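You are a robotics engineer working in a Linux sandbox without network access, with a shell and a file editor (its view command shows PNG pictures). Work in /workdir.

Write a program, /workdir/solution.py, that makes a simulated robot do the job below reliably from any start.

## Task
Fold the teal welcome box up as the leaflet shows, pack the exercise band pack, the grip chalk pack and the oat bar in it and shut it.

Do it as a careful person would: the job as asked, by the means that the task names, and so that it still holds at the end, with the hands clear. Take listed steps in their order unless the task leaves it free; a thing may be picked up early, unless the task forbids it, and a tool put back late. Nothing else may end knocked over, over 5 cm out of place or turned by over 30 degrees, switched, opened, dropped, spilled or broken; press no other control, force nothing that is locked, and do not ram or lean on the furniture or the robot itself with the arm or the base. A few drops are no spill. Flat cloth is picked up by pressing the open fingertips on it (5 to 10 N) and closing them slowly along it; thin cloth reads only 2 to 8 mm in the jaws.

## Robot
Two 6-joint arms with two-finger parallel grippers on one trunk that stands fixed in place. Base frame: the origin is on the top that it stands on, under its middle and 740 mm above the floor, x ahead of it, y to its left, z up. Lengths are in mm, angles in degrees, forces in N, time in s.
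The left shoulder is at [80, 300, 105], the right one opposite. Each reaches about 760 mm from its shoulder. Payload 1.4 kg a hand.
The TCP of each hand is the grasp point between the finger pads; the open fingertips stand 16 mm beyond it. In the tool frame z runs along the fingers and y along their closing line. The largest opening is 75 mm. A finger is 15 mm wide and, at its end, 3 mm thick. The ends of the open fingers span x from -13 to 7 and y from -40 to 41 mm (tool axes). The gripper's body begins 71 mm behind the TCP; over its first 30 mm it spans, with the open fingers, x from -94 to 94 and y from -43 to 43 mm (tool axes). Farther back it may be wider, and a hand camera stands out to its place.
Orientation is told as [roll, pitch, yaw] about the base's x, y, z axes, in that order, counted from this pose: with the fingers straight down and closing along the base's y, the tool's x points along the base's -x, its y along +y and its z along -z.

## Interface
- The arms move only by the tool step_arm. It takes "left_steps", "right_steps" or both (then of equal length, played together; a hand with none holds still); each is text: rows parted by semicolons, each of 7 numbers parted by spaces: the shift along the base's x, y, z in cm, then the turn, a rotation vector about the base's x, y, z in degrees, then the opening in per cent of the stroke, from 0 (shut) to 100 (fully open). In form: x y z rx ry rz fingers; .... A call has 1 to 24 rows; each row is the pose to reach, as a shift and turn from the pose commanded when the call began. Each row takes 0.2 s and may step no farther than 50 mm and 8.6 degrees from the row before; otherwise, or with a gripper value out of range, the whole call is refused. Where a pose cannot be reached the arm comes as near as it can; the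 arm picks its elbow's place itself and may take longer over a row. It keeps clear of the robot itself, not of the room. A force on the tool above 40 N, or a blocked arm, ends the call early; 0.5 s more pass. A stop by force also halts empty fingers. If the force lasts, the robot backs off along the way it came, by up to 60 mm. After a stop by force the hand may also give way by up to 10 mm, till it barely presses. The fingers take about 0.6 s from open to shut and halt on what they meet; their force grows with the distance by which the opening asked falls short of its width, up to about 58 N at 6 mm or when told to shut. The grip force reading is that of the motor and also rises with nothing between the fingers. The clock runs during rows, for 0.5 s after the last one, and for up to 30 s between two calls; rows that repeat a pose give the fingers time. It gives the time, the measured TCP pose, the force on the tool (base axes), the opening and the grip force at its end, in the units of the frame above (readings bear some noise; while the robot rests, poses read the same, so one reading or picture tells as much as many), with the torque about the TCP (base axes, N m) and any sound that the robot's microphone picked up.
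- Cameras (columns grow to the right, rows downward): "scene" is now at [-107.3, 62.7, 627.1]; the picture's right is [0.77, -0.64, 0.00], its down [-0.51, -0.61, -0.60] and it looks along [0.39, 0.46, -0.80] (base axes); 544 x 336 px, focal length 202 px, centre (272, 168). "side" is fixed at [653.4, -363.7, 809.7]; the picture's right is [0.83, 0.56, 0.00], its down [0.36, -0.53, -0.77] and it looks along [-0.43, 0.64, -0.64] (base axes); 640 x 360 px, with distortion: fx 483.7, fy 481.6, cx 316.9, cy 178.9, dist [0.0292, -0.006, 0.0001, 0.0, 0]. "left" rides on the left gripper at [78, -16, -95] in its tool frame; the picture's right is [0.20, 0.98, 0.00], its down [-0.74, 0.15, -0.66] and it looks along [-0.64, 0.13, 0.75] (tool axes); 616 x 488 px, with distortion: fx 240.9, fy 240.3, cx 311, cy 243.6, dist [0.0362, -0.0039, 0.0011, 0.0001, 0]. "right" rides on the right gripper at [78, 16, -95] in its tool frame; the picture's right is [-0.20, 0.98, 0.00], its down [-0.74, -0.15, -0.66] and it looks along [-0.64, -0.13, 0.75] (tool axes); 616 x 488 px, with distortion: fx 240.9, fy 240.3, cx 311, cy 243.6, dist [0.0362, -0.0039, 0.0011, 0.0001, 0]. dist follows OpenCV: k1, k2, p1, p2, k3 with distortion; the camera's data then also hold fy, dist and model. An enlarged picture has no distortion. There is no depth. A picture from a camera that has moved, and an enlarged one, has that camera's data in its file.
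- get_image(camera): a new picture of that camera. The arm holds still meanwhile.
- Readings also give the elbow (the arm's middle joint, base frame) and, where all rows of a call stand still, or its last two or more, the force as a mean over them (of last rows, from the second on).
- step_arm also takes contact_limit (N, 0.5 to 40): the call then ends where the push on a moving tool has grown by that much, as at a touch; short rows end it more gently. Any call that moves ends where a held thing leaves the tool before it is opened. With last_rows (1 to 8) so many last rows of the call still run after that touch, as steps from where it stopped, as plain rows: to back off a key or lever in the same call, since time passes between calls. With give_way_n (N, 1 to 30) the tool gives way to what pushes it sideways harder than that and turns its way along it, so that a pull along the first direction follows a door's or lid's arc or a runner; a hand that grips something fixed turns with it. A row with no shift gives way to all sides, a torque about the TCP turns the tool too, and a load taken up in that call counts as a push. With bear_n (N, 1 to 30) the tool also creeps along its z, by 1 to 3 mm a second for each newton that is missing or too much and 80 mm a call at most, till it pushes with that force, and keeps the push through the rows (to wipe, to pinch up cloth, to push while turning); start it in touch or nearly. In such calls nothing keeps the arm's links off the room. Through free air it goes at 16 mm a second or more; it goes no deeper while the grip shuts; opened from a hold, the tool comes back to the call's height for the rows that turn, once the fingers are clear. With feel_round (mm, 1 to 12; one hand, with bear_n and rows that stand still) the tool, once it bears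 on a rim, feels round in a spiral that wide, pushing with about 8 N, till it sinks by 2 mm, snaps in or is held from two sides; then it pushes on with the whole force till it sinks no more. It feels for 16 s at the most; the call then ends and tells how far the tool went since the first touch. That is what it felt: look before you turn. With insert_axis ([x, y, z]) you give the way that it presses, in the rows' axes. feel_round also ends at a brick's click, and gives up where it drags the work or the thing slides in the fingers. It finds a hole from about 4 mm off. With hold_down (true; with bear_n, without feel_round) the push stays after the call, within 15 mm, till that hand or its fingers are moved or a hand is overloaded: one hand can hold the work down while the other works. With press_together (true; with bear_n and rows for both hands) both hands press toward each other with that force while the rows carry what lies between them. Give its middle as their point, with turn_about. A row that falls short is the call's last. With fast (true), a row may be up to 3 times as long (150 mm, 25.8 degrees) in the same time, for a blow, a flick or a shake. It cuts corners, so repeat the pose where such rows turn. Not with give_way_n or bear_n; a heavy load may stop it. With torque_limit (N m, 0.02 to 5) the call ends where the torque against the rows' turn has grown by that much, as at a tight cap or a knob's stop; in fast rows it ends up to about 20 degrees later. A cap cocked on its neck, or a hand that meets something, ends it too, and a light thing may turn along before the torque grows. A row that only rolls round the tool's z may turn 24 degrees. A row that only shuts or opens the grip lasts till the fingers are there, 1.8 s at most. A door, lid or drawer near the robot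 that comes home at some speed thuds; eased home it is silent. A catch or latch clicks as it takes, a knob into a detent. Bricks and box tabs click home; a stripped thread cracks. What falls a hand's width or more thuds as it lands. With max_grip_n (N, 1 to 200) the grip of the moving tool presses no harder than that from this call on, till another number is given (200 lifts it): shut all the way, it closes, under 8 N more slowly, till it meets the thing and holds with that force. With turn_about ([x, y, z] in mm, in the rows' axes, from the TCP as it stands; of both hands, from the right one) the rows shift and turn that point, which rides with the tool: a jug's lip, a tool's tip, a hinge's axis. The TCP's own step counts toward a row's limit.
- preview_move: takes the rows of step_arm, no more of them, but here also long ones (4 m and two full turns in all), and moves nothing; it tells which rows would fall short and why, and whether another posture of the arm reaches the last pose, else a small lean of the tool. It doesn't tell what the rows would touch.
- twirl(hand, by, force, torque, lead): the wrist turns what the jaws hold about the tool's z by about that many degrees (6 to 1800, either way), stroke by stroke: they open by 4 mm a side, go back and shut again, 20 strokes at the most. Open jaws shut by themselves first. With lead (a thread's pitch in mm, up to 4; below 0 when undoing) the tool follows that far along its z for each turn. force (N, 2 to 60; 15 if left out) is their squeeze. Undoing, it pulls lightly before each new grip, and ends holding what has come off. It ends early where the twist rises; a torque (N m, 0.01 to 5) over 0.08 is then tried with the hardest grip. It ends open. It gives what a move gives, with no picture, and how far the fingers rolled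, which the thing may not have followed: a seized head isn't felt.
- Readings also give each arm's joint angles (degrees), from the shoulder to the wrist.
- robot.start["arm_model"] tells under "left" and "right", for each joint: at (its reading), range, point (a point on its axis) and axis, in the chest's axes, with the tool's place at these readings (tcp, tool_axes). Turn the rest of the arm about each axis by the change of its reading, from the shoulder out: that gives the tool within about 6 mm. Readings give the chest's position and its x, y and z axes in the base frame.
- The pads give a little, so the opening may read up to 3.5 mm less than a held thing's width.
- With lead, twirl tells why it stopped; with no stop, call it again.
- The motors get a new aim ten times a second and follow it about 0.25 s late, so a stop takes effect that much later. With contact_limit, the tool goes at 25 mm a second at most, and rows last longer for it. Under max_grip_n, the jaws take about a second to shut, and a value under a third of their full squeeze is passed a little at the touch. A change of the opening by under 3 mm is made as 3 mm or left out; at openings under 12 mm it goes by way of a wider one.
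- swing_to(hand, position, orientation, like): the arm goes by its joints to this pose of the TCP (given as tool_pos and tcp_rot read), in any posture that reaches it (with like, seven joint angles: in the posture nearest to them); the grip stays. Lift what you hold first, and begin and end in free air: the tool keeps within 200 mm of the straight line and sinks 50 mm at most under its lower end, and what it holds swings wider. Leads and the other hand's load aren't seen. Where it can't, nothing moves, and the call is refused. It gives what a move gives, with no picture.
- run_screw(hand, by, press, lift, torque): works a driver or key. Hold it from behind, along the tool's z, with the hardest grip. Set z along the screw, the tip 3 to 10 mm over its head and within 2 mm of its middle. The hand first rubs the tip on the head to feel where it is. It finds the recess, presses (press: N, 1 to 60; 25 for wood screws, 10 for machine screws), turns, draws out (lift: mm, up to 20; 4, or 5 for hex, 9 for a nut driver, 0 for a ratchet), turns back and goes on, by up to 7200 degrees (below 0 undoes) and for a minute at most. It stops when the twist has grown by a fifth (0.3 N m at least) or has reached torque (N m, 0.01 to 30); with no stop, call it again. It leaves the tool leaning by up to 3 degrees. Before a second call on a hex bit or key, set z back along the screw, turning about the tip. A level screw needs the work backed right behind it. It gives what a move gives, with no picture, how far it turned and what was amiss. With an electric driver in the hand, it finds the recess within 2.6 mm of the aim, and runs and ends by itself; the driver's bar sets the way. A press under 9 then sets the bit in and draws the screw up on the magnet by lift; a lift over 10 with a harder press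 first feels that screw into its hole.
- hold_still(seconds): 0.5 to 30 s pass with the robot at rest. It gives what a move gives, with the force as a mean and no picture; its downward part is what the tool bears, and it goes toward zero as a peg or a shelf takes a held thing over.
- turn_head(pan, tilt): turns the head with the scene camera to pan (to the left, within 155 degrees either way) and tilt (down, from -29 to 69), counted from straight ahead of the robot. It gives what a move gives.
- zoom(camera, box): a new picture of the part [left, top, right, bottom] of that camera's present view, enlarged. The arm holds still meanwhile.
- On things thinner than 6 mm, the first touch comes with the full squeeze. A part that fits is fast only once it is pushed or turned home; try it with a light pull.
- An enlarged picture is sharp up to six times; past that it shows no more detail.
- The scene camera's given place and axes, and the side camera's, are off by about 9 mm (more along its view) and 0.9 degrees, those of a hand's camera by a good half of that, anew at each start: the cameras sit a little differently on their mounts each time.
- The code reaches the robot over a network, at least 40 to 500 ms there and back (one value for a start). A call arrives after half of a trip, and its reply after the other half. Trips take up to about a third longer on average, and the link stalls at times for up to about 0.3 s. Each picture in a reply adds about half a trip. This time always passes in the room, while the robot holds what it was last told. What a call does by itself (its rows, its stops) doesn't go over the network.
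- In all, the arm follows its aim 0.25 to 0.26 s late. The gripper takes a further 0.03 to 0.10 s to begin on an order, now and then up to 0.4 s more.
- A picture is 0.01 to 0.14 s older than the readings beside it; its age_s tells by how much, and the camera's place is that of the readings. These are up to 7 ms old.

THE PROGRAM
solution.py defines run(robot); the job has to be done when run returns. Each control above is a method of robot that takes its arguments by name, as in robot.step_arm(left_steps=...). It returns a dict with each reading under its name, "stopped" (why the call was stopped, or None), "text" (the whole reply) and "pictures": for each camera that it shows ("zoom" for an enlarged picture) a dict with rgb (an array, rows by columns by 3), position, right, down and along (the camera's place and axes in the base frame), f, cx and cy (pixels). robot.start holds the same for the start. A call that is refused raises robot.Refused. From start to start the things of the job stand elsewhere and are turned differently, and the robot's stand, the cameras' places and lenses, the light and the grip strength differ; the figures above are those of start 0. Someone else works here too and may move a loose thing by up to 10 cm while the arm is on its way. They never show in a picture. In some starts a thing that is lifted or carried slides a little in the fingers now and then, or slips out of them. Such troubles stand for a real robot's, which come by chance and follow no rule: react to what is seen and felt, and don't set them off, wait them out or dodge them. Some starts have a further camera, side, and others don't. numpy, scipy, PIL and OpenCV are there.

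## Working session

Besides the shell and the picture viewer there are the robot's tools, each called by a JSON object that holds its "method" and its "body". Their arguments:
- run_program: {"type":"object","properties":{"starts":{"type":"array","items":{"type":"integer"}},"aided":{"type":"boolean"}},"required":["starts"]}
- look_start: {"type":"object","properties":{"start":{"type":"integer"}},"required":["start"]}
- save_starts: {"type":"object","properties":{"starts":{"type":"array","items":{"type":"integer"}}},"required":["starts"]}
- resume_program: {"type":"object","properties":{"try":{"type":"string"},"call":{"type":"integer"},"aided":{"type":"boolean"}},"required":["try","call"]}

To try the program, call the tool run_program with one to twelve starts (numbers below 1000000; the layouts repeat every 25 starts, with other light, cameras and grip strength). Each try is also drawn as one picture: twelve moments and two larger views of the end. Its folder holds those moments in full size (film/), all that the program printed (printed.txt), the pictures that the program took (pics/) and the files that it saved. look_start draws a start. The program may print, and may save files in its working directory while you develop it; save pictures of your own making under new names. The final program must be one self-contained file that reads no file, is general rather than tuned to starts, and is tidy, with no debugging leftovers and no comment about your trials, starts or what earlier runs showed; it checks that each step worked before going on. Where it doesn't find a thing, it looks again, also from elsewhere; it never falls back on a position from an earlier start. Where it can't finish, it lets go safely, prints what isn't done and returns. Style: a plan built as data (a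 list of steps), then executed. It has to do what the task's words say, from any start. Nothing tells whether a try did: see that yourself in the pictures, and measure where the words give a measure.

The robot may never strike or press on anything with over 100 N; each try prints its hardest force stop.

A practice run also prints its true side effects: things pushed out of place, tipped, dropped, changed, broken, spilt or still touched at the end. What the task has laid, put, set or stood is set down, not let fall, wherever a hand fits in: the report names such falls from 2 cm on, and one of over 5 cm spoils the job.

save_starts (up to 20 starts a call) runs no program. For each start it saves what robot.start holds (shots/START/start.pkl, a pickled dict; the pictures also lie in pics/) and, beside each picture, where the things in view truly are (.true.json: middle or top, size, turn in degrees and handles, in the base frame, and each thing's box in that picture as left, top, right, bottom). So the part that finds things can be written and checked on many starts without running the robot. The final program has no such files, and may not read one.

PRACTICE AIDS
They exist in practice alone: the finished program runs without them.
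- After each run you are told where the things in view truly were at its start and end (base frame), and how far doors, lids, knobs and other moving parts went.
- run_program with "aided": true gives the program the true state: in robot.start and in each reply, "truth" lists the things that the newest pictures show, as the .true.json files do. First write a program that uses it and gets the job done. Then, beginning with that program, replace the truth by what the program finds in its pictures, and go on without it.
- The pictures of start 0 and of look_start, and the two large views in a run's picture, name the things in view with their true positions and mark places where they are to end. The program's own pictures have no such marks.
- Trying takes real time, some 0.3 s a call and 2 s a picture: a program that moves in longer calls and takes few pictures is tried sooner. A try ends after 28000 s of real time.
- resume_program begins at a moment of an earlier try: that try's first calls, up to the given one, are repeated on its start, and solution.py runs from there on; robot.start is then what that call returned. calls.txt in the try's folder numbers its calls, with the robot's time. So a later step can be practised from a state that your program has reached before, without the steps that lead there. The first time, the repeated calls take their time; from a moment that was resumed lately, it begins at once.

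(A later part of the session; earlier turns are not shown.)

```bash
cd /workdir; ls; cat mk.sh; wc -l src/*.py exp/*.py tools/*.py
```

```text
__pycache__
exp
mk.sh
pics
runs
shots
solution.py
src
start0
tmp
tools
#!/bin/bash
cd /workdir; cat src/[a-z]_*.py src/dev.py "$@" > solution.py && python3 -m py_compile solution.py
   97 src/a_geom.py
  250 src/b_arm.py
   29 src/box0.py
  178 src/c_vis.py
  174 src/d_cal.py
   45 src/dev.py
   90 src/e_act.py
   66 src/f_fold.py
   94 src/lib0.py
   14 src/tips0.py
   37 src/vis0.py
   16 exp/e1.py
    8 exp/e2.py
   23 exp/e3.py
   19 exp/e4.py
   14 exp/e5.py
   21 exp/e6.py
   17 exp/e7.py
   13 exp/e8.py
   13 exp/e9.py
   19 tools/mont.py
   46 tools/off.py
   16 tools/rect.py
   13 tools/truth.py
 1312 total
```

```bash
cd /workdir; cat src/a_geom.py src/b_arm.py
```

```text
import cv2
import numpy as np
from scipy.optimize import least_squares
from scipy.spatial.transform import Rotation

HANDS = ("left", "right")
SIGN = {"left": 1, "right": -1}
EX, EY, EZ = np.eye(3)
DOWN = np.diag([-1.0, 1.0, -1.0])


class Trouble(Exception):
    """A step did not work."""


# ------------------------------------------------------------------ geometry

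def vec(*a):
    return np.array(a, float)


def unit(v):
    v = np.asarray(v, float)
    return v / np.linalg.norm(v)


def rot(v):
    """Rotation matrix of a rotation vector in degrees."""
    return cv2.Rodrigues(np.radians(np.asarray(v, float)))[0]


def rotvec(R):
    return np.degrees(Rotation.from_matrix(R).as_rotvec())


def rot_z(a):
    return rot([0, 0, a])


def sind(a):
    return np.sin(np.radians(a))


def cosd(a):
    return np.cos(np.radians(a))


def heading(v):
    return np.degrees(np.arctan2(v[1], v[0]))


def wrap(a):
    return (a + 180) % 360 - 180


def frame(z, y):
    """Tool axes with the fingers along z, closing as nearly along y as can be."""
    z, y = unit(z), np.asarray(y, float)
    y = unit(y - z * (y @ z))
    return np.column_stack([np.cross(y, z), y, z])


def pointing(azimuth, tilt, roll):
    """Tool axes: the fingers lean by tilt toward azimuth. At roll 0 they close in the plane of that lean,
    with the camera to the right of it."""
    return rot_z(azimuth) @ rot([0, -tilt, 0]) @ rot_z(90 + roll) @ DOWN


def project(cam, P):
    d = np.asarray(P, float) - cam["position"]
    z = np.maximum(d @ cam["along"], 1.0)
    x, y = d @ cam["right"] / z, d @ cam["down"] / z
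    if cam.get("dist") is not None:
        k1, k2, p1, p2, _ = cam["dist"]
        r2 = np.minimum(x * x + y * y, 4.0)
        k = 1 + k1 * r2 + k2 * r2 * r2
        x, y = x * k + 2 * p1 * x * y + p2 * (r2 + 2 * x * x), y * k + p1 * (r2 + 2 * y * y) + 2 * p2 * x * y
    return np.stack([cam["cx"] + cam["f"] * x, cam["cy"] + cam.get("fy", cam["f"]) * y], -1)


def cam_axes(cam):
    return np.column_stack([cam["right"], cam["down"], cam["along"]])


def placed(cam, p, A):
    return dict(cam, position=p, right=A[:, 0], down=A[:, 1], along=A[:, 2])


def shifted(cam, x):
    """The camera moved by x[:3] and turned by x[3:6], in base axes."""
    return placed(cam, cam["position"] + x[:3], rot(x[3:6]) @ cam_axes(cam))


def sample(img, uv):
    uv = uv.astype(np.float32) - 0.5
    return cv2.remap(img, uv[..., 0], uv[..., 1], cv2.INTER_LINEAR, borderValue=(np.nan,) * 3)


# ---------------------------------------------------------------------- arms

JOINTS = [0, 1, 3, 4, 5, 6]
TIP = 16.0
# Spread of an arm's unknown errors: camera mount, joint zeros, foot, joint scales, sag.
ARM_SPREAD = np.r_[[6] * 3, [0.4] * 3, 1, 1, 1, 2, 2, 2, 6, 6, 2.5, 0.5, 0.8, 0.3, 0.6, 1.5, 0.6, 0.6, 0.5, 0.3, 0.12, 0.15]
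STIFFNESS = vec(80, 80, 80, 10, 10, 10)
PLAY = vec(0.16, 0.07, 0.04, 0.05, 0.07, 0.07)
HAND_BALLS = np.array([[0, 0, 0, 14], [0, 0, -35, 22], [0, 0, -86, 43], [0, 0, -130, 36], [0, 0, -170, 34],
                       [76, 0, -90, 22], [-76, 0, -90, 20], [45, 0, -86, 28], [-45, 0, -86, 28]], float)
POST_BALLS = np.array([[0, 0, 20, 50]] + [[-0.2 * z, 0, z, 28] for z in range(70, 500, 40)], float)


def room(a, b):
    """The least distance between two sets of balls."""
    return (np.linalg.norm(a[:, None, :3] - b[None, :, :3], axis=2) - a[:, None, 3] - b[None, :, 3]).min()


class Arm:
    """One arm: its model, its measured errors and what it was last told."""

    def __init__(self, hand, start):
        m = start["arm_model"][hand]
        chest = np.round(np.array(start["chest position"]) / 5) * 5
        self.hand = hand
        self.at = np.array(m["at"])[JOINTS]
        self.lo, self.hi = (np.array(m["range"])[JOINTS] + [1.5, -1.5]).T
        self.points = np.array(m["point"])[JOINTS] + chest
        self.axes = np.array([unit(m["axis"][j]) for j in JOINTS])
        self.tcp = np.array(m["tcp"]) + chest
        self.tool = frame(m["tool_axes"][2], m["tool_axes"][1])
        cam = start["pictures"][hand]
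        self.lens = {k: v for k, v in cam.items() if k != "rgb"}
        self.mount = self.tool.T @ (cam["position"] - self.tcp), self.tool.T @ cam_axes(cam)
        self.err = np.zeros(len(ARM_SPREAD))
        self.q = self.at.copy()          # joints as read
        self.aim = self.at.copy()        # joints as wanted
        self.told = self.at.copy()       # joints as commanded
        self.way = np.zeros(6)           # the way each joint last moved, -1 to 1
        self.lag = np.ones((2, 6))       # friction lag as a share of the usual one, for each way
        self.grip = 100.0
        self.push = np.zeros(3)          # the force that the fingertips are to exert

    def chain(self, q):
        """Tool pose, joint points and joint axes of the faultless arm."""
        R, t, P, A = np.eye(3), np.zeros(3), [], []
        for point, axis, a in zip(self.points, self.axes, np.radians(q - self.at)):
            P.append(R @ point + t)
            A.append(R @ axis)
            R = R @ cv2.Rodrigues(axis * a)[0]
            t = P[-1] - R @ point
        return R @ self.tcp + t, R @ self.tool, np.array(P), np.array(A)

    def load(self, q):
        """Rough gravity torques at the shoulder and the elbow."""
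        upper, fore, tool = sind(q[1]), sind(q[1] + q[2] - 13), sind(q[1] + q[2] + q[3])
        elbow = 5.0 * fore + 1.0 * tool
        return vec(elbow + 8.5 * upper, elbow)

    def pose(self, q=None, err=None, way=None):
        """Where the tool truly is at these joint readings."""
        q, e = self.q if q is None else q, self.err if err is None else err
        true = q + e[6:12] + e[18:24] * (q - self.at) / 90
        true[1:3] += e[24:26] * (self.load(q) - [7, 5])
        if way is not None:
            true -= PLAY * way
        p, R = self.chain(true)[:2]
        B = rot(e[15:18])
        return B @ (p - self.points[0]) + self.points[0] + e[12:15], B @ R

    def tip(self, q=None):
        """The point between the fingertips, and the tool's axes."""
        p, R = self.pose(q)
        return p + R[:, 2] * TIP, R

    def camera(self, q=None, err=None, way=None):
        e = self.err if err is None else err
        p, R = self.pose(q, e, way)
        return p + R @ (self.mount[0] + e[:3]), R @ rot(e[3:6]) @ self.mount[1]

    def solve(self, p, R, q=None, turn_weight=150.0):
        """Joint readings that bring the fingertips to a pose, and by how much they miss it."""
        q = np.array(self.aim if q is None else q)
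        w = np.r_[1, 1, 1, [turn_weight] * 3]
        for _ in range(40):
            at, A = self.tip(q)
            miss = np.r_[p - at, cv2.Rodrigues(R @ A.T)[0].ravel()] * w
            if np.abs(miss).max() < 0.05:
                break
            t, A, points, axes = self.chain(q)
            jac = np.vstack([np.cross(axes, t + A[:, 2] * TIP - points).T, axes.T]) * w[:, None]
            slope = jac.T @ miss
            jac[:, ((q <= self.lo) & (slope < 0)) | ((q >= self.hi) & (slope > 0))] = 0
            step = np.degrees(np.linalg.solve(jac.T @ jac + 10 * np.eye(6), jac.T @ miss))
            if np.abs(step).max() < 0.003:
                break
            q = np.clip(q + step * min(1, 20 / np.abs(step).max()), self.lo, self.hi)
        return q, np.linalg.norm(miss)

    def reach(self, p, R):
        """Like solve, but from a natural posture instead of the present one."""
        yaw = heading(p - 190 * R[:, 2] - self.points[0])
        q = vec(yaw * self.axes[0][2], 10, 100, 60, 90, 0)
        roll = wrap(heading(rot_z(-yaw) @ R[:, 1]) - 90) * self.axes[5][2]
        q[5] = np.clip(roll, -110, 110)
        return self.solve(np.asarray(p, float), R, q)

    def spheres(self, q):
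        """Balls (x, y, z, radius) that roughly fill the hand, and those that fill the arm up to the forearm."""
        p, R, P, A = self.chain(q)
        hand = [[*(p + R @ ball[:3]), ball[3]] for ball in HAND_BALLS]
        hand += [[*P[3], 38], [*(P[4] + A[4] * 20 * np.sign(A[4] @ (P[4] - P[5]))), 38]]
        limbs = [[*(P[0] * [1, 1, 0] + [0, 0, 45]), 42]]
        limbs += [[*(P[1] + (P[2] - P[1]) * t), 37] for t in np.linspace(0, 1, 7)]
        limbs += [[*(P[2] + (P[3] - P[2]) * t), 35] for t in (0.2, 0.4, 0.6, 0.8)]
        return np.array(hand), np.array(limbs)

    def friction(self, q):
        """The usual lag of each joint behind its command."""
        shoulder, elbow = np.abs(self.load(q))
        return vec(0.5, 0.45 + 0.1 * shoulder, 0.6 + 0.1 * elbow, 0.92, 0.95, 0.97)

    def command(self, q, way, push):
        """The joints to command so that the arm stands at q and its fingertips exert push."""
        p, R, points, axes = self.chain(q)
        torque = np.cross(axes, p + R[:, 2] * TIP - points) @ push / 1000
        return q + np.degrees(torque / STIFFNESS) + way * self.friction(q) * np.where(way > 0, self.lag[1], self.lag[0])

    def learn(self, moved):
        """Refine the friction lag from where a free move came to rest."""
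        lag = (self.told - self.q) * self.way / self.friction(self.q)
        for j in np.nonzero((np.abs(moved) > 1.5) & (np.abs(self.way) > 0.99) & (np.abs(lag - 1) < 0.9))[0]:
            k = int(self.way[j] > 0)
            gap = lag[j] - self.lag[k, j]
            self.lag[k, j] += 0.3 * gap
            self.lag[1 - k, j] += 0.1 * gap

    def line(self, poses, step=25.0, turn=6.0):
        """Rows (joints, opening, push) along straight lines through poses (p, R[, opening[, push]])."""
        q, grip, push, rows = self.aim, self.grip, self.push, []
        p, R = self.tip(q)
        for goal in poses:
            grip = goal[2] if len(goal) > 2 and goal[2] is not None else grip
            before, push = push, np.array(goal[3] if len(goal) > 3 else (0, 0, 0), float)
            dp, dr = goal[0] - p, rotvec(goal[1] @ R.T)
            n = int(max(np.linalg.norm(dp) / step, np.linalg.norm(dr) / turn) * 0.999) + 1
            for k in range(1, n + 1):
                q, miss = self.solve(p + dp * k / n, rot(dr * k / n) @ R, q, 40.0)
                if miss > 12:
                    raise Trouble(f"the {self.hand} arm does not reach {np.round(goal[0])}")
                rows.append((q, grip, before + (push - before) * k / n))
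            p, R = goal[:2]
        return rows

    def arc(self, goal, grip=None, start=None):
        """Rows that turn all joints evenly to the goal's joints."""
        start = self.aim if start is None else start
        ends = [self.chain(start + (goal - start) * k / 6)[:2] for k in range(7)]
        n = max(max(np.linalg.norm(b[0] - a[0]) / 36, np.linalg.norm(rotvec(b[1] @ a[1].T)) / 6.5)
                for a, b in zip(ends, ends[1:]))
        n = int(6 * n) + 1
        return [(start + (goal - start) * k / n, self.grip if grip is None else grip, np.zeros(3)) for k in range(1, n + 1)]


class Body:
    """The robot: plays joint rows on both arms and keeps the newest readings."""

    def __init__(self, robot):
        self.robot = robot
        self.arms = {h: Arm(h, robot.start) for h in HANDS}
        self.reply = robot.start
        self.heard = ""

    def note(self, reply):
        self.reply = reply
        self.heard += reply["text"].lower()
        for h, arm in self.arms.items():
            arm.q = np.array(reply[h + "_joint angles"])[JOINTS]
        return reply

    def gap(self, hand):
        return self.reply[hand + "_finger_gap"]

    def clearance(self, hand, q, other=None):
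        """Room between an arm at joints q and the rest of the robot."""
        mate = self.arms["right" if hand == "left" else "left"]
        own, limbs = self.arms[hand].spheres(q)
        rest = np.vstack([*mate.spheres(mate.aim if other is None else other), POST_BALLS])
        return min(room(own, limbs[:7]), room(np.vstack([own, limbs]), rest))

    def play(self, free=False, **rows):
        """Play rows, each joint led by its friction lag. With free, nothing is being touched."""
        options = {k: rows.pop(k) for k in list(rows) if k not in HANDS}
        n = max(len(r) for r in rows.values())
        last = {h: (self.arms[h].aim, self.arms[h].told, self.arms[h].way) for h in rows}
        began = {h: self.arms[h].aim for h in rows}
        plan = []
        for k in range(n):
            goal, parts = {}, 1
            for h, r in rows.items():
                arm, (q0, told0, way) = self.arms[h], last[h][:3]
                q, grip, push = r[min(k, len(r) - 1)]
                way = np.clip(way + (q - q0) / 0.12, -1, 1)
                goal[h] = (q, arm.command(q, way, push), way, grip, push)
                (p0, R0), (p1, R1) = arm.chain(told0)[:2], arm.chain(goal[h][1])[:2]
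                parts = max(parts, int(max(np.linalg.norm(p1 - p0) / 47, np.linalg.norm(rotvec(R1 @ R0.T)) / 8.3)) + 1)
            for i in range(1, parts + 1):
                plan.append({h: (*(a + (b - a) * i / parts for a, b in zip(last[h][:2], goal[h][:2])), *goal[h][2:])
                             for h in rows})
            last = goal
        for k in range(0, len(plan), 24):
            part, text = plan[k:k + 24], {}
            for h in rows:
                arm = self.arms[h]
                p0, R0 = arm.chain(arm.told)[:2]
                poses = [(*arm.chain(row[h][1])[:2], row[h][3]) for row in part]
                text[h + "_steps"] = "; ".join(
                    " ".join(f"{v:.3f}" for v in (*(p - p0) / 10, *rotvec(R @ R0.T), np.clip(g, 0, 100))) for p, R, g in poses)
            reply = self.note(self.robot.step_arm(**text, **options))
            stopped = reply["stopped"] or ("out of reach" if "out of reach" in reply["text"] else None)
            for h in rows:
                arm = self.arms[h]
                arm.aim, arm.told, arm.way, arm.grip, arm.push = part[-1][h]
                if stopped:
                    arm.aim, arm.told, arm.way, arm.push = arm.q.copy(), arm.q.copy(), np.zeros(6), np.zeros(3)
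            if stopped:
                return stopped
        if free:
            for h in rows:
                self.arms[h].learn(self.arms[h].aim - began[h])
        return None

    def trim(self, *hands, within=1.2):
        """Nudge free hands that came to rest off their aim."""
        for _ in range(3):
            rows = {}
            for h in hands:
                arm = self.arms[h]
                off = arm.aim - arm.q
                if np.linalg.norm(arm.tip(arm.aim)[0] - arm.tip()[0]) > within or np.abs(off).max() > 1.0:
                    for j in np.nonzero((off * arm.way > 0.08) & (np.abs(arm.way) > 0.99))[0]:
                        k = int(arm.way[j] > 0)
                        arm.lag[k, j] = min(2.0, arm.lag[k, j] + abs(off[j]) / arm.friction(arm.q)[j])
                    arm.way = np.where(np.abs(off) > 0.08, np.sign(off), 0.5 * arm.way)
                    rows[h] = [(arm.aim, arm.grip, arm.push)]
            if not rows:
                return
            self.play(**rows)
```

```bash
cd /workdir; cat src/c_vis.py
```

```text
# ----------------------------------------------------------------- the blank
# Box axes: origin under the middle of the floor, x toward the lid, z up.

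EAR = [(57.5, 85), (57.5, 130.5), (61, 134.2), (94, 134.2), (108.5, 109.5), (109.5, 85)]
FRONT_EAR = [(-x, y) for x, y in EAR]
WING = [(114.5, 77.2), (117, 87), (123, 96), (132, 105), (143, 114), (160, 125), (193, 125), (210, 77.2)]
NOTCH = [(-101, 0), (-102.5, 5.5), (-106, 9.3), (-111.5, 11)]
TUCK_END = [(216, 72), (250, 72), (259, 69.6), (265.6, 63), (268, 54), (268, 0)]
HALF_OUTLINE = [
    NOTCH + [(-111.5, 85)] + FRONT_EAR[:0:-1],
    [(-55.5, 136), (-55.5, 146.3), (-51.5, 146.3), (-48.5, 208), (-39, 208)], [(-18, 208), (18, 208)],
    [(39, 208), (48.5, 208), (51.5, 146.3), (55.5, 146.3), (55.5, 136)],
    EAR[1:], WING[1:] + [(216, 77.2)] + TUCK_END,
    [(-17, 79), (-17, 83.6), (-39.5, 83.6), (-39.5, 79), (-17, 79)],
    [(17, 79), (39.5, 79), (39.5, 83.6), (17, 83.6), (17, 79)]]


def box_panels():
    """Each panel's parent, a point on its crease, the crease's axis, and its outline in the flat blank."""
    def both(half):
        return half + [(x, -y) for x, y in half[::-1]]

    panels = {"floor": (None, (0, 0), EY, both([(-54, 88.3), (54, 88.3)])),
              "front": ("floor", (-54, 0), EY, both(NOTCH + [(-111.5, 85), (-54, 85)])),
              "back": ("floor", (54, 0), -EY, both([(54, 85), (112.2, 85)])),
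              "lid": ("back", (112.2, 0), -EY, both([(112.2, 77.2), (216, 77.2)])),
              "tuck": ("lid", (216, 0), -EY, both(TUCK_END))}
    for h, s in SIGN.items():
        for name, parent, outline in (
                ("front ear", "front", FRONT_EAR), ("back ear", "back", EAR), ("wing", "lid", WING),
                ("wall", "floor", [(-55.5, 88.3), (-55.5, 146.3), (55.5, 146.3), (55.5, 88.3)]),
                ("top", h + " wall", [(-51.5, 146.3), (-51.5, 153.1), (51.5, 153.1), (51.5, 146.3)]),
                ("inner", h + " top", [(-51.5, 153.1), (-48.5, 208), (48.5, 208), (51.5, 153.1)])):
            panels[f"{h} {name}"] = (parent, (0, s * outline[0][1]), s * EX, [(x, s * y) for x, y in outline])
    return panels


PANELS = box_panels()


def panel_pose(name, folds):
    """The turn and shift that take a panel from the flat blank to where it is with creases bent by folds."""
    parent, point, axis, _ = PANELS[name]
    if parent is None:
        return np.eye(3), np.zeros(3)
    (A, t), R, pivot = panel_pose(parent, folds), rot(axis * folds.get(name, 0)), vec(*point, 1.5)
    return A @ R, A @ (pivot - R @ pivot) + t


def on_panel(name, folds, *P):
    R, t = panel_pose(name, folds)
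    return R @ vec(*P) + t


def flat_outline():
    """Points along the cut edges of the flat blank, with their outward normals."""
    points, normals = [], []
    for line in HALF_OUTLINE:
        for a, b in zip(np.array(line, float), np.array(line[1:], float)):
            n, t = max(1, round(np.linalg.norm(b - a) / 5)), unit(b - a)
            for k in range(n):
                for s in (1, -1):
                    points.append([*((a + (b - a) * (k + 0.5) / n) * [1, s]), 3])
                    normals.append([-t[1], t[0] * s, 0])
    return np.array(points), np.array(normals)


FLAT_POINTS, FLAT_NORMALS = flat_outline()


def teal_maps(rgb):
    """How teal each pixel is, whether it counts as card, and its brightness."""
    r, g, b = cv2.split(cv2.GaussianBlur(rgb.astype(np.float32), (0, 0), 0.7))
    total, teal = r + g + b + 12, (g + b) / 2 - r
    card = (2 * teal / total > 0.27) & ((b - g) / total < 0.2) & ((g - b) / total < 0.13)
    return teal, card.astype(np.float32), total / 3


def find_edges(maps, cam, P, N, span):
    """For outline points P, the nearest place across the outline where the card ends."""
    teal, card, light = maps
    uv = project(cam, P)
    t = project(cam, P + np.cross(EZ, N) * 0.5) - uv
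    n = np.column_stack([t[:, 1], -t[:, 0]])
    n /= np.linalg.norm(n, axis=1)[:, None] + 1e-9
    n *= np.sign(((project(cam, P + N * 0.5) - uv) * n).sum(1))[:, None]
    d = P - cam["position"]
    ok = (d @ cam["along"] > 0.45 * np.linalg.norm(d, axis=1)) & (uv > 2).all(1) & (uv < vec(*teal.shape[::-1]) - 2).all(1)
    s = np.arange(-span - 3, span + 3.1, 0.5)
    grid = np.where(ok[:, None, None], uv[:, None] + n[:, None] * s[None, :, None], 0)
    T, C, L = sample(teal, grid), sample(card, grid) > 0.5, sample(light, grid)
    hit = np.zeros(C.shape, bool)
    hit[:, 6:-7] = C[:, 6:-7] & ~C[:, 7:-6] & C[:, 2:-11] & ~C[:, 10:-3]
    nearest = np.where(hit, np.abs(s), 1e3).argmin(1)
    ok &= hit.any(1)
    off = np.zeros(len(P))
    for i in np.nonzero(ok)[0]:
        j = nearest[i]
        a = T[i, j - 6:j + 8]
        half = (a[:4].mean() + a[-4:].min()) / 2
        k = np.argmax(a < half)
        hidden = a[-4:].min() > -3 and L[i, j + 6] < 0.8 * L[i, j - 5]
        if np.isnan(a).any() or hidden or k == 0:
            ok[i] = False
        else:
            off[i] = s[j - 7 + k] + 0.5 * (a[k - 1] - half) / (a[k - 1] - a[k])
    return ok, uv + n * off[:, None], n


def fit_outline(cam, place, spread, spans):
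    """Fit a picture to the flat blank. place(x) gives the camera in box axes for parameters x.

    Returns x, its information matrix, and the count of outline points that agree."""
    maps, x, spread = teal_maps(cam["rgb"]), np.zeros(len(spread)), np.asarray(spread, float)
    for span in spans:
        ok, found, n = find_edges(maps, place(x), FLAT_POINTS, FLAT_NORMALS, span)

        def miss(x):
            return ((project(place(x), FLAT_POINTS[ok]) - found[ok]) * n[ok]).sum(1)

        scale = max(0.5, span / 5)
        for _ in range(4):
            r = miss(x)
            jac = np.column_stack([(miss(x + d) - r) / 0.01 for d in np.eye(len(x)) * 0.01])
            w = 1 / (1 + (r / scale) ** 2) / scale ** 2 / (4 if span > 6 else 1)
            info = jac.T @ (jac * w[:, None])
            x = x - np.linalg.solve(info + np.diag(spread ** -2), jac.T @ (w * r) + x / spread ** 2)
    return x, info, int((np.abs(miss(x)) < 1).sum())


def in_box(cam, box):
    """The camera in the axes of a box that stands at (x, y, yaw)."""
    R = rot_z(-box[2])
    return placed(cam, R @ (cam["position"] - [box[0], box[1], 0]), R @ cam_axes(cam))


def search_blank(cam):
    """Rough (x, y, yaw) of the flat blank: the turn and shift that best cover the teal on the table."""
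    cell, x0, y0, n = 4.0, -200.0, -400.0, (190, 290)
    X, Y = np.meshgrid(x0 + cell * np.arange(n[0]), y0 + cell * np.arange(n[1]), indexing="ij")
    uv = project(cam, np.dstack([X, Y, X * 0 + 3]))
    teal, card, light = (np.nan_to_num(sample(m, uv)) for m in teal_maps(cam["rgb"]))
    evidence = (card - (teal < -0.12 * light)).astype(np.float32)
    half = np.array([p for line in HALF_OUTLINE[:6] for p in line], float)
    shape = np.vstack([half, half[::-1] * [1, -1]])
    best, r = (0, None), 76
    padded = np.pad(evidence, r)
    for yaw in range(-180, 180, 3):
        model = np.zeros((2 * r + 1, 2 * r + 1), np.float32)
        cv2.fillPoly(model, [np.round((shape @ rot_z(yaw)[:2, :2].T)[:, ::-1] / cell + r).astype(np.int32)], 1)
        score = cv2.matchTemplate(padded, 2 * model - cv2.dilate(model, np.ones((9, 9))), cv2.TM_CCORR) / model.sum()
        i, j = np.unravel_index(score.argmax(), score.shape)
        if score[i, j] > best[0]:
            best = (score[i, j], vec(x0 + cell * i, y0 + cell * j, yaw))
    return best[1] if best[0] > 0.45 else None


def find_tip(cam, p, R, side):
    """The pixel of the apex of one open finger, seen against something lighter."""
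    red = cv2.GaussianBlur(cam["rgb"][..., 0].astype(np.float32), (0, 0), 0.6)
    origin = project(cam, p + R @ [0, 39 * side, TIP])
    d = unit(origin - project(cam, p + R @ [0, 40 * side, -4])) * cam["f"] / 135
    across = vec(-d[1], d[0])
    A, B = np.meshgrid(np.arange(-26, 22, 0.1), np.arange(-22, 22, 0.1), indexing="ij")
    patch = np.nan_to_num(sample(red, origin + A[..., None] * d + B[..., None] * across))
    back, finger = np.median(patch[200:]), np.percentile(patch[:60], 8)
    dark = cv2.morphologyEx((patch < (finger + back) / 2).astype(np.uint8), cv2.MORPH_OPEN, np.ones((9, 9)))
    labels = cv2.connectedComponents(dark)[1]
    root = labels[:5][labels[:5] > 0]
    if not len(root) or back < 1.4 * finger:
        return None
    blob = labels == np.bincount(root).argmax()
    i = np.nonzero(blob.any(1))[0].max()
    if not 70 < i < 440 or blob[i - 20].sum() > 100:
        return None
    return origin + A[i, 0] * d + (B[0, 0] + 0.1 * np.nonzero(blob[i - 20:i - 5])[1].mean()) * across
```

```bash
cd /workdir; cat src/d_cal.py src/e_act.py
```

```text
# --------------------------------------------------------------- calibration

APEX = vec(4.5, 39, 16.8)
HEAD_SPREAD = vec(7, 7, 11, 0.6, 0.6, 0.6)
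SPANS = (45, 35, 25, 16, 10, 6, 4, 3, 3)


class Eyes(Body):
    """The cameras, and the errors of cameras and arms as measured on the flat blank."""

    def __init__(self, robot):
        super().__init__(robot)
        self.head_err = np.zeros(6)
        self.head = {k: v for k, v in robot.start["pictures"]["scene"].items() if k != "rgb"}
        self.head_size = vec(*robot.start["pictures"]["scene"]["rgb"].shape[1::-1])
        self.places = []      # (x, y, yaw) of the blank, each time it lay somewhere new
        self.views = []
        self.tips = []
        self.box = None

    def head_camera(self, given, err=None):
        e, A = self.head_err if err is None else err, cam_axes(given)
        return given["position"] + A @ e[:3], A @ rot(e[3:])

    def face(self, point):
        """Turn the head toward a point and return its whole picture."""
        d = point - vec(-120, 0, 620)
        self.note(self.robot.turn_head(pan=float(heading(d)), tilt=float(min(68, heading([np.hypot(*d[:2]), -d[2]])))))
        given = self.robot.get_image(camera="scene")["pictures"]["scene"]
        self.head = {k: v for k, v in given.items() if k != "rgb"}
        return placed(given, *self.head_camera(given))

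    def close_up(self, point, half):
        """An enlarged head picture that reaches about half to each side of a point."""
        cam = placed(self.head, *self.head_camera(self.head))
        size = self.head_size * min(0.5, half * cam["f"] / ((point - cam["position"]) @ cam["along"]) / self.head_size[0])
        middle = np.clip(project(cam, point), size, self.head_size - size)
        given = self.robot.zoom(camera="scene", box=[int(v) for v in (*(middle - size), *(middle + size))])["pictures"]["zoom"]
        return dict(placed(given, *self.head_camera(given)), given={k: v for k, v in given.items() if k != "rgb"})

    def hand_view(self, hand, box=None):
        arm = self.arms[hand]
        if box is None:
            given = self.robot.get_image(camera=hand)["pictures"][hand]
        else:
            given = self.robot.zoom(camera=hand, box=box)["pictures"]["zoom"]
        return placed(given, *arm.camera(way=arm.way))

    def see_tips(self, hand):
        """Measure where the open fingertips stand in the hand's own camera."""
        arm, lens = self.arms[hand], self.arms[hand].lens
        cam = placed(self.hand_view(hand, [int(lens["cx"] + d) if i % 2 == 0 else int(lens["cy"] + d)
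                                           for i, d in enumerate((-125, -110, 125, 88))]), *arm.mount)
        found = [find_tip(cam, np.zeros(3), np.eye(3), side) for side in (1, -1)]
        if found[0] is None or found[1] is None or abs(np.linalg.norm(found[0] - found[1]) / cam["f"] - 0.575) > 0.08:
            return False
        del cam["rgb"]
        self.tips.append((hand, cam, np.array(found)))
        return True

    def add_view(self, source, cam, spread=(10, 10, 10, 3, 3, 3)):
        """Measure a camera's place against the flat blank and keep it for adjust."""
        start = in_box(cam, self.box)
        x, info, agree = fit_outline(cam, lambda x: shifted(start, x), spread, SPANS)
        if agree < 70:
            return False
        found = shifted(start, x)
        floor = np.diag(vec(0.5, 0.5, 0.5, 0.12, 0.12, 0.12) ** 2) * (0.05 if source == "scene" else 1)
        weight = np.linalg.cholesky(np.linalg.inv(np.linalg.inv(info + 1e-3 * np.eye(6)) + floor)).T
        state = cam["given"] if source == "scene" else (self.arms[source].q, self.arms[source].way)
        self.views.append((source, state, len(self.places) - 1, found["position"], cam_axes(found), weight))
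        return True

    def adjust(self):
        """Find the errors of head and arms, and the blank's places, that best explain all views."""
        n = len(ARM_SPREAD)
        spread = np.r_[HEAD_SPREAD, ARM_SPREAD, ARM_SPREAD]
        known = {}

        def split(x):
            e = x[:len(spread)] * spread
            return {"scene": e[:6], "left": e[6:6 + n], "right": e[6 + n:]}, x[len(spread):].reshape(-1, 3)

        def miss(x):
            errs, places = split(x)
            out = [x[:len(spread)]]
            for i, (source, state, k, p, A, weight) in enumerate(self.views):
                key = (i, errs[source].tobytes(), places[k].tobytes())
                if key not in known:
                    at, axes = (self.head_camera(state, errs[source]) if source == "scene"
                                else self.arms[source].camera(state[0], errs[source], state[1]))
                    R = rot_z(-places[k][2])
                    turn = np.degrees(cv2.Rodrigues(R @ axes @ A.T)[0].ravel())
                    known[key] = weight @ np.r_[R @ (at - [*places[k][:2], 0]) - p, turn]
                out.append(known[key])
            for hand, cam, found in self.tips:
                e, (p, A) = errs[hand], self.arms[hand].mount
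                seen = project(placed(cam, p + e[:3], rot(e[3:6]) @ A), [APEX, APEX * [1, -1, 1]])
                out.append(((seen - found) * 135 / cam["f"] / 0.3).ravel())
            return np.concatenate(out)

        x = np.r_[np.r_[self.head_err, self.arms["left"].err, self.arms["right"].err] / spread, np.ravel(self.places)]
        x = least_squares(miss, x, max_nfev=4).x
        fit = least_squares(miss, x, loss="soft_l1", f_scale=3, max_nfev=8)
        errs, places = split(fit.x)
        self.head_err, self.places, self.box = errs["scene"], list(places), places[-1].copy()
        for h in HANDS:
            self.arms[h].err = errs[h]
        return fit

    def to_base(self, *P):
        """A point given in box axes."""
        return rot_z(self.box[2]) @ vec(*P).ravel() + [self.box[0], self.box[1], 0]

    def find_blank(self, near):
        """Find the flat blank with the head camera and take it as lying in a new place."""
        for point in (near, vec(200, 150, 0), vec(200, -50, 0), vec(150, 350, 0)):
            box = search_blank(self.face(point))
            if box is None:
                continue
            self.box = box
            self.places.append(box)
            if self.add_view("scene", self.close_up(self.to_base(50, 0, 0), 330)):
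                self.adjust()
                return
            self.places.pop()
        raise Trouble("the flat box is not to be seen")

    def survey(self, hand, count):
        """Look at the flat blank from a number of well spread postures of one arm."""
        arm, rng = self.arms[hand], np.random.default_rng(SIGN[hand] + 2)
        outline = FLAT_POINTS @ rot_z(self.box[2]).T + [*self.box[:2], 0]
        good = []
        for _ in range(400):
            p = self.to_base(*rng.uniform([-90, -110, 55], [90, 110, 150]))
            lean = [rng.uniform(-35, 35), rng.uniform(-55, 20), 0]
            R = rot_z(heading(p - arm.points[0])) @ rot(lean) @ rot_z(rng.uniform(-95, 95)) @ DOWN
            cam = placed(arm.lens, p + R @ arm.mount[0], R @ arm.mount[1])
            u, v = project(cam, outline).T
            if ((u > 0) & (u < 2 * cam["cx"]) & (v > 0) & (v < cam["cy"] + 15)).sum() < 110 or cam["position"][2] < 110:
                continue
            q, miss = arm.reach(p + R[:, 2] * TIP, R)
            if miss < 0.5 and np.minimum(q - arm.lo, arm.hi - q).min() > 3 and self.clearance(hand, q) > 45:
                good.append(q)
            if len(good) >= 60:
                break
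        chosen = [good[0]]
        while len(chosen) < count:
            chosen.append(max(good, key=lambda q: min(np.linalg.norm((q - c) * [1.5, 1.5, 1, 1.5, 1.5, 0.7]) for c in chosen)))
        while chosen:
            q = chosen.pop(int(np.argmin([np.abs(c - arm.aim).max() for c in chosen])))
            self.swing(hand, q, 45)
            self.add_view(hand, self.hand_view(hand))
            if len(chosen) == count - 2:
                self.adjust()
        self.adjust()

    def swing(self, hand, q, floor, grip=None):
        """Go to joints q by the joints, arching the way so that the fingers stay above floor."""
        arm = self.arms[hand]
        rows = arm.arc(q, grip)
        tight = min(15, self.clearance(hand, q) - 1, self.clearance(hand, arm.aim) - 1)
        if min(self.clearance(hand, joints) for joints, *_ in rows) < tight:
            via = (q + arm.aim) / 2
            via[1:5] = 25, 72, 80, 90
            rows = arm.arc(via, grip) + arm.arc(q, grip, via)
        floor = min(floor, arm.tip(q)[0][2], arm.tip(arm.aim)[0][2])
        for k, (joints, *rest) in enumerate(rows[:-1]):
            p, R = arm.tip(joints)
            if p[2] < floor:
                rows[k] = (arm.solve(vec(p[0], p[1], floor), R, joints, 40.0)[0], *rest)
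        return self.play(free=True, **{hand: rows})



# ------------------------------------------------------------------- motions

PLACE = vec(232, 0, 0)
PRESS_SPOTS = [vec(-x, y * s) for s in (1, -1) for x, y in (
    (0, 180), (0, 120), (30, 120), (-30, 120), (80, 105), (82, 55), (80, 0), (-82, 55), (-80, 105), (-140, 50), (-190, 50), (-190, 0), (-240, 30))]


def hand_axes(hand, azimuth, tilt, roll=0):
    """Tool axes as given for the left hand; the right hand's are their mirror image."""
    s = SIGN[hand]
    return pointing(s * azimuth, tilt, roll if s > 0 else 180 - roll)


class Hands(Eyes):
    """The basic motions."""

    def go(self, hand, p, R, grip=None, floor=60):
        q, miss = self.arms[hand].reach(p, R)
        if miss > 8:
            raise Trouble(f"the {hand} arm does not reach {np.round(p)}")
        self.swing(hand, q, floor, grip)

    def keyed(self, hand, P, azimuth, tilt, roll=0, grip=None, push=(0, 0, 0)):
        """A pose for line, from a key given in box axes for the left hand and mirrored for the right."""
        mirror, B = vec(1, SIGN[hand], 1), rot_z(self.box[2])
        return self.to_base(P * mirror), B @ hand_axes(hand, azimuth, tilt, roll), grip, B @ (push * mirror)

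    def felt(self, hand):
        """Where the fingertips are, in the axes of keyed."""
        return rot_z(-self.box[2]) @ (self.arms[hand].tip()[0] - [*self.box[:2], 0]) * [1, SIGN[hand], 1]

    def move(self, hand, *keys, step=20, **options):
        return self.play(**{hand: self.arms[hand].line([self.keyed(hand, *key) for key in keys], step)}, **options)

    def go_to(self, hand, *key, floor=90):
        self.go(hand, *self.keyed(hand, *key)[:3], floor)

    def park(self, *hands):
        for h in hands:
            self.go(h, vec(230, 335 * SIGN[h], 70), hand_axes(h, -90, 0, 0), None, 70)

    def shove(self, goal):
        """Press the flat blank with both hands and slide it to goal (x, y, yaw), if two good spots to press are found."""
        def spot(point, t, z=0):
            x, y, yaw = self.box + (goal - self.box) * t
            return rot_z(yaw) @ vec(*point, 0) + [x, y, z]

        def fits(hand, point):
            ways = [spot(point, t) for t in np.linspace(0, 1, 5)]
            return all(125 < x < 312 and np.hypot(x - 60, y - 300 * SIGN[hand]) > 185 and -170 < y * SIGN[hand] < 330 for x, y, _ in ways)

        pairs = [(a, b) for a in PRESS_SPOTS if fits("left", a) for b in PRESS_SPOTS if fits("right", b)
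                 if min((spot(a, t) - spot(b, t))[1] for t in (0, 1)) > 130 and np.linalg.norm(a - b) > 200]
        if not pairs:
            return False
        points = dict(zip(HANDS, max(pairs, key=lambda pair: np.linalg.norm(pair[0] - pair[1]))))
        n = int(max(np.linalg.norm(spot(p, 1) - spot(p, 0)) for p in points.values()) / 14) + 1
        axes = {h: hand_axes(h, -90, 14) for h in HANDS}
        for h in HANDS:
            self.go(h, spot(points[h], 0, 35), axes[h], 0)
        self.play(**{h: self.arms[h].line([(spot(p, 0, 10), axes[h]), (spot(p, 0, 1), axes[h], 0, -6 * EZ)], 8) for h, p in points.items()})
        for k in range(0, n, 4):
            rows = {}
            for h, p in points.items():
                z, ts = self.arms[h].tip()[0][2], np.arange(k + 1, min(k + 4, n) + 1) / n
                rows[h] = self.arms[h].line([(spot(p, t, z), axes[h], 0, 4 * unit(spot(p, t) - spot(p, t - 0.01)) - 7 * EZ) for t in ts])
            if self.play(**rows):
                break
        self.play(**{h: self.arms[h].line([(p, axes[h]), (p + EZ * 50, axes[h])]) for h in HANDS for p in [self.arms[h].tip()[0]]})
        return True

    def lay_out(self):
        """Bring the flat blank between the arms, with its front wall toward the robot."""
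        near = vec(170, 200, 0)
        for _ in range(10):
            self.find_blank(near)
            turn = (PLACE[2] - self.box[2] + 90) % 360 - 90
            print(self.box, self.robot.angles()[:40])
            if abs(turn) < 4 and np.abs(self.box[:2] - PLACE[:2]).max() < 7:
                return
            goals = [vec(*PLACE[:2], self.box[2] + turn)]
            goals += [vec(x, y, self.box[2] + part * np.sign(turn)) for part in (90, 75, 60, 45, 30, 15, 0) if part < abs(turn)
                      for x, y in ((220, 0), (220, 50), (190, 30), (245, 30), self.box[:2])]
            if not any(self.shove(goal) for goal in goals):
                break
            self.park(*HANDS)
            near = vec(*PLACE[:2], 0)
        raise Trouble("the flat box does not slide into place")
```

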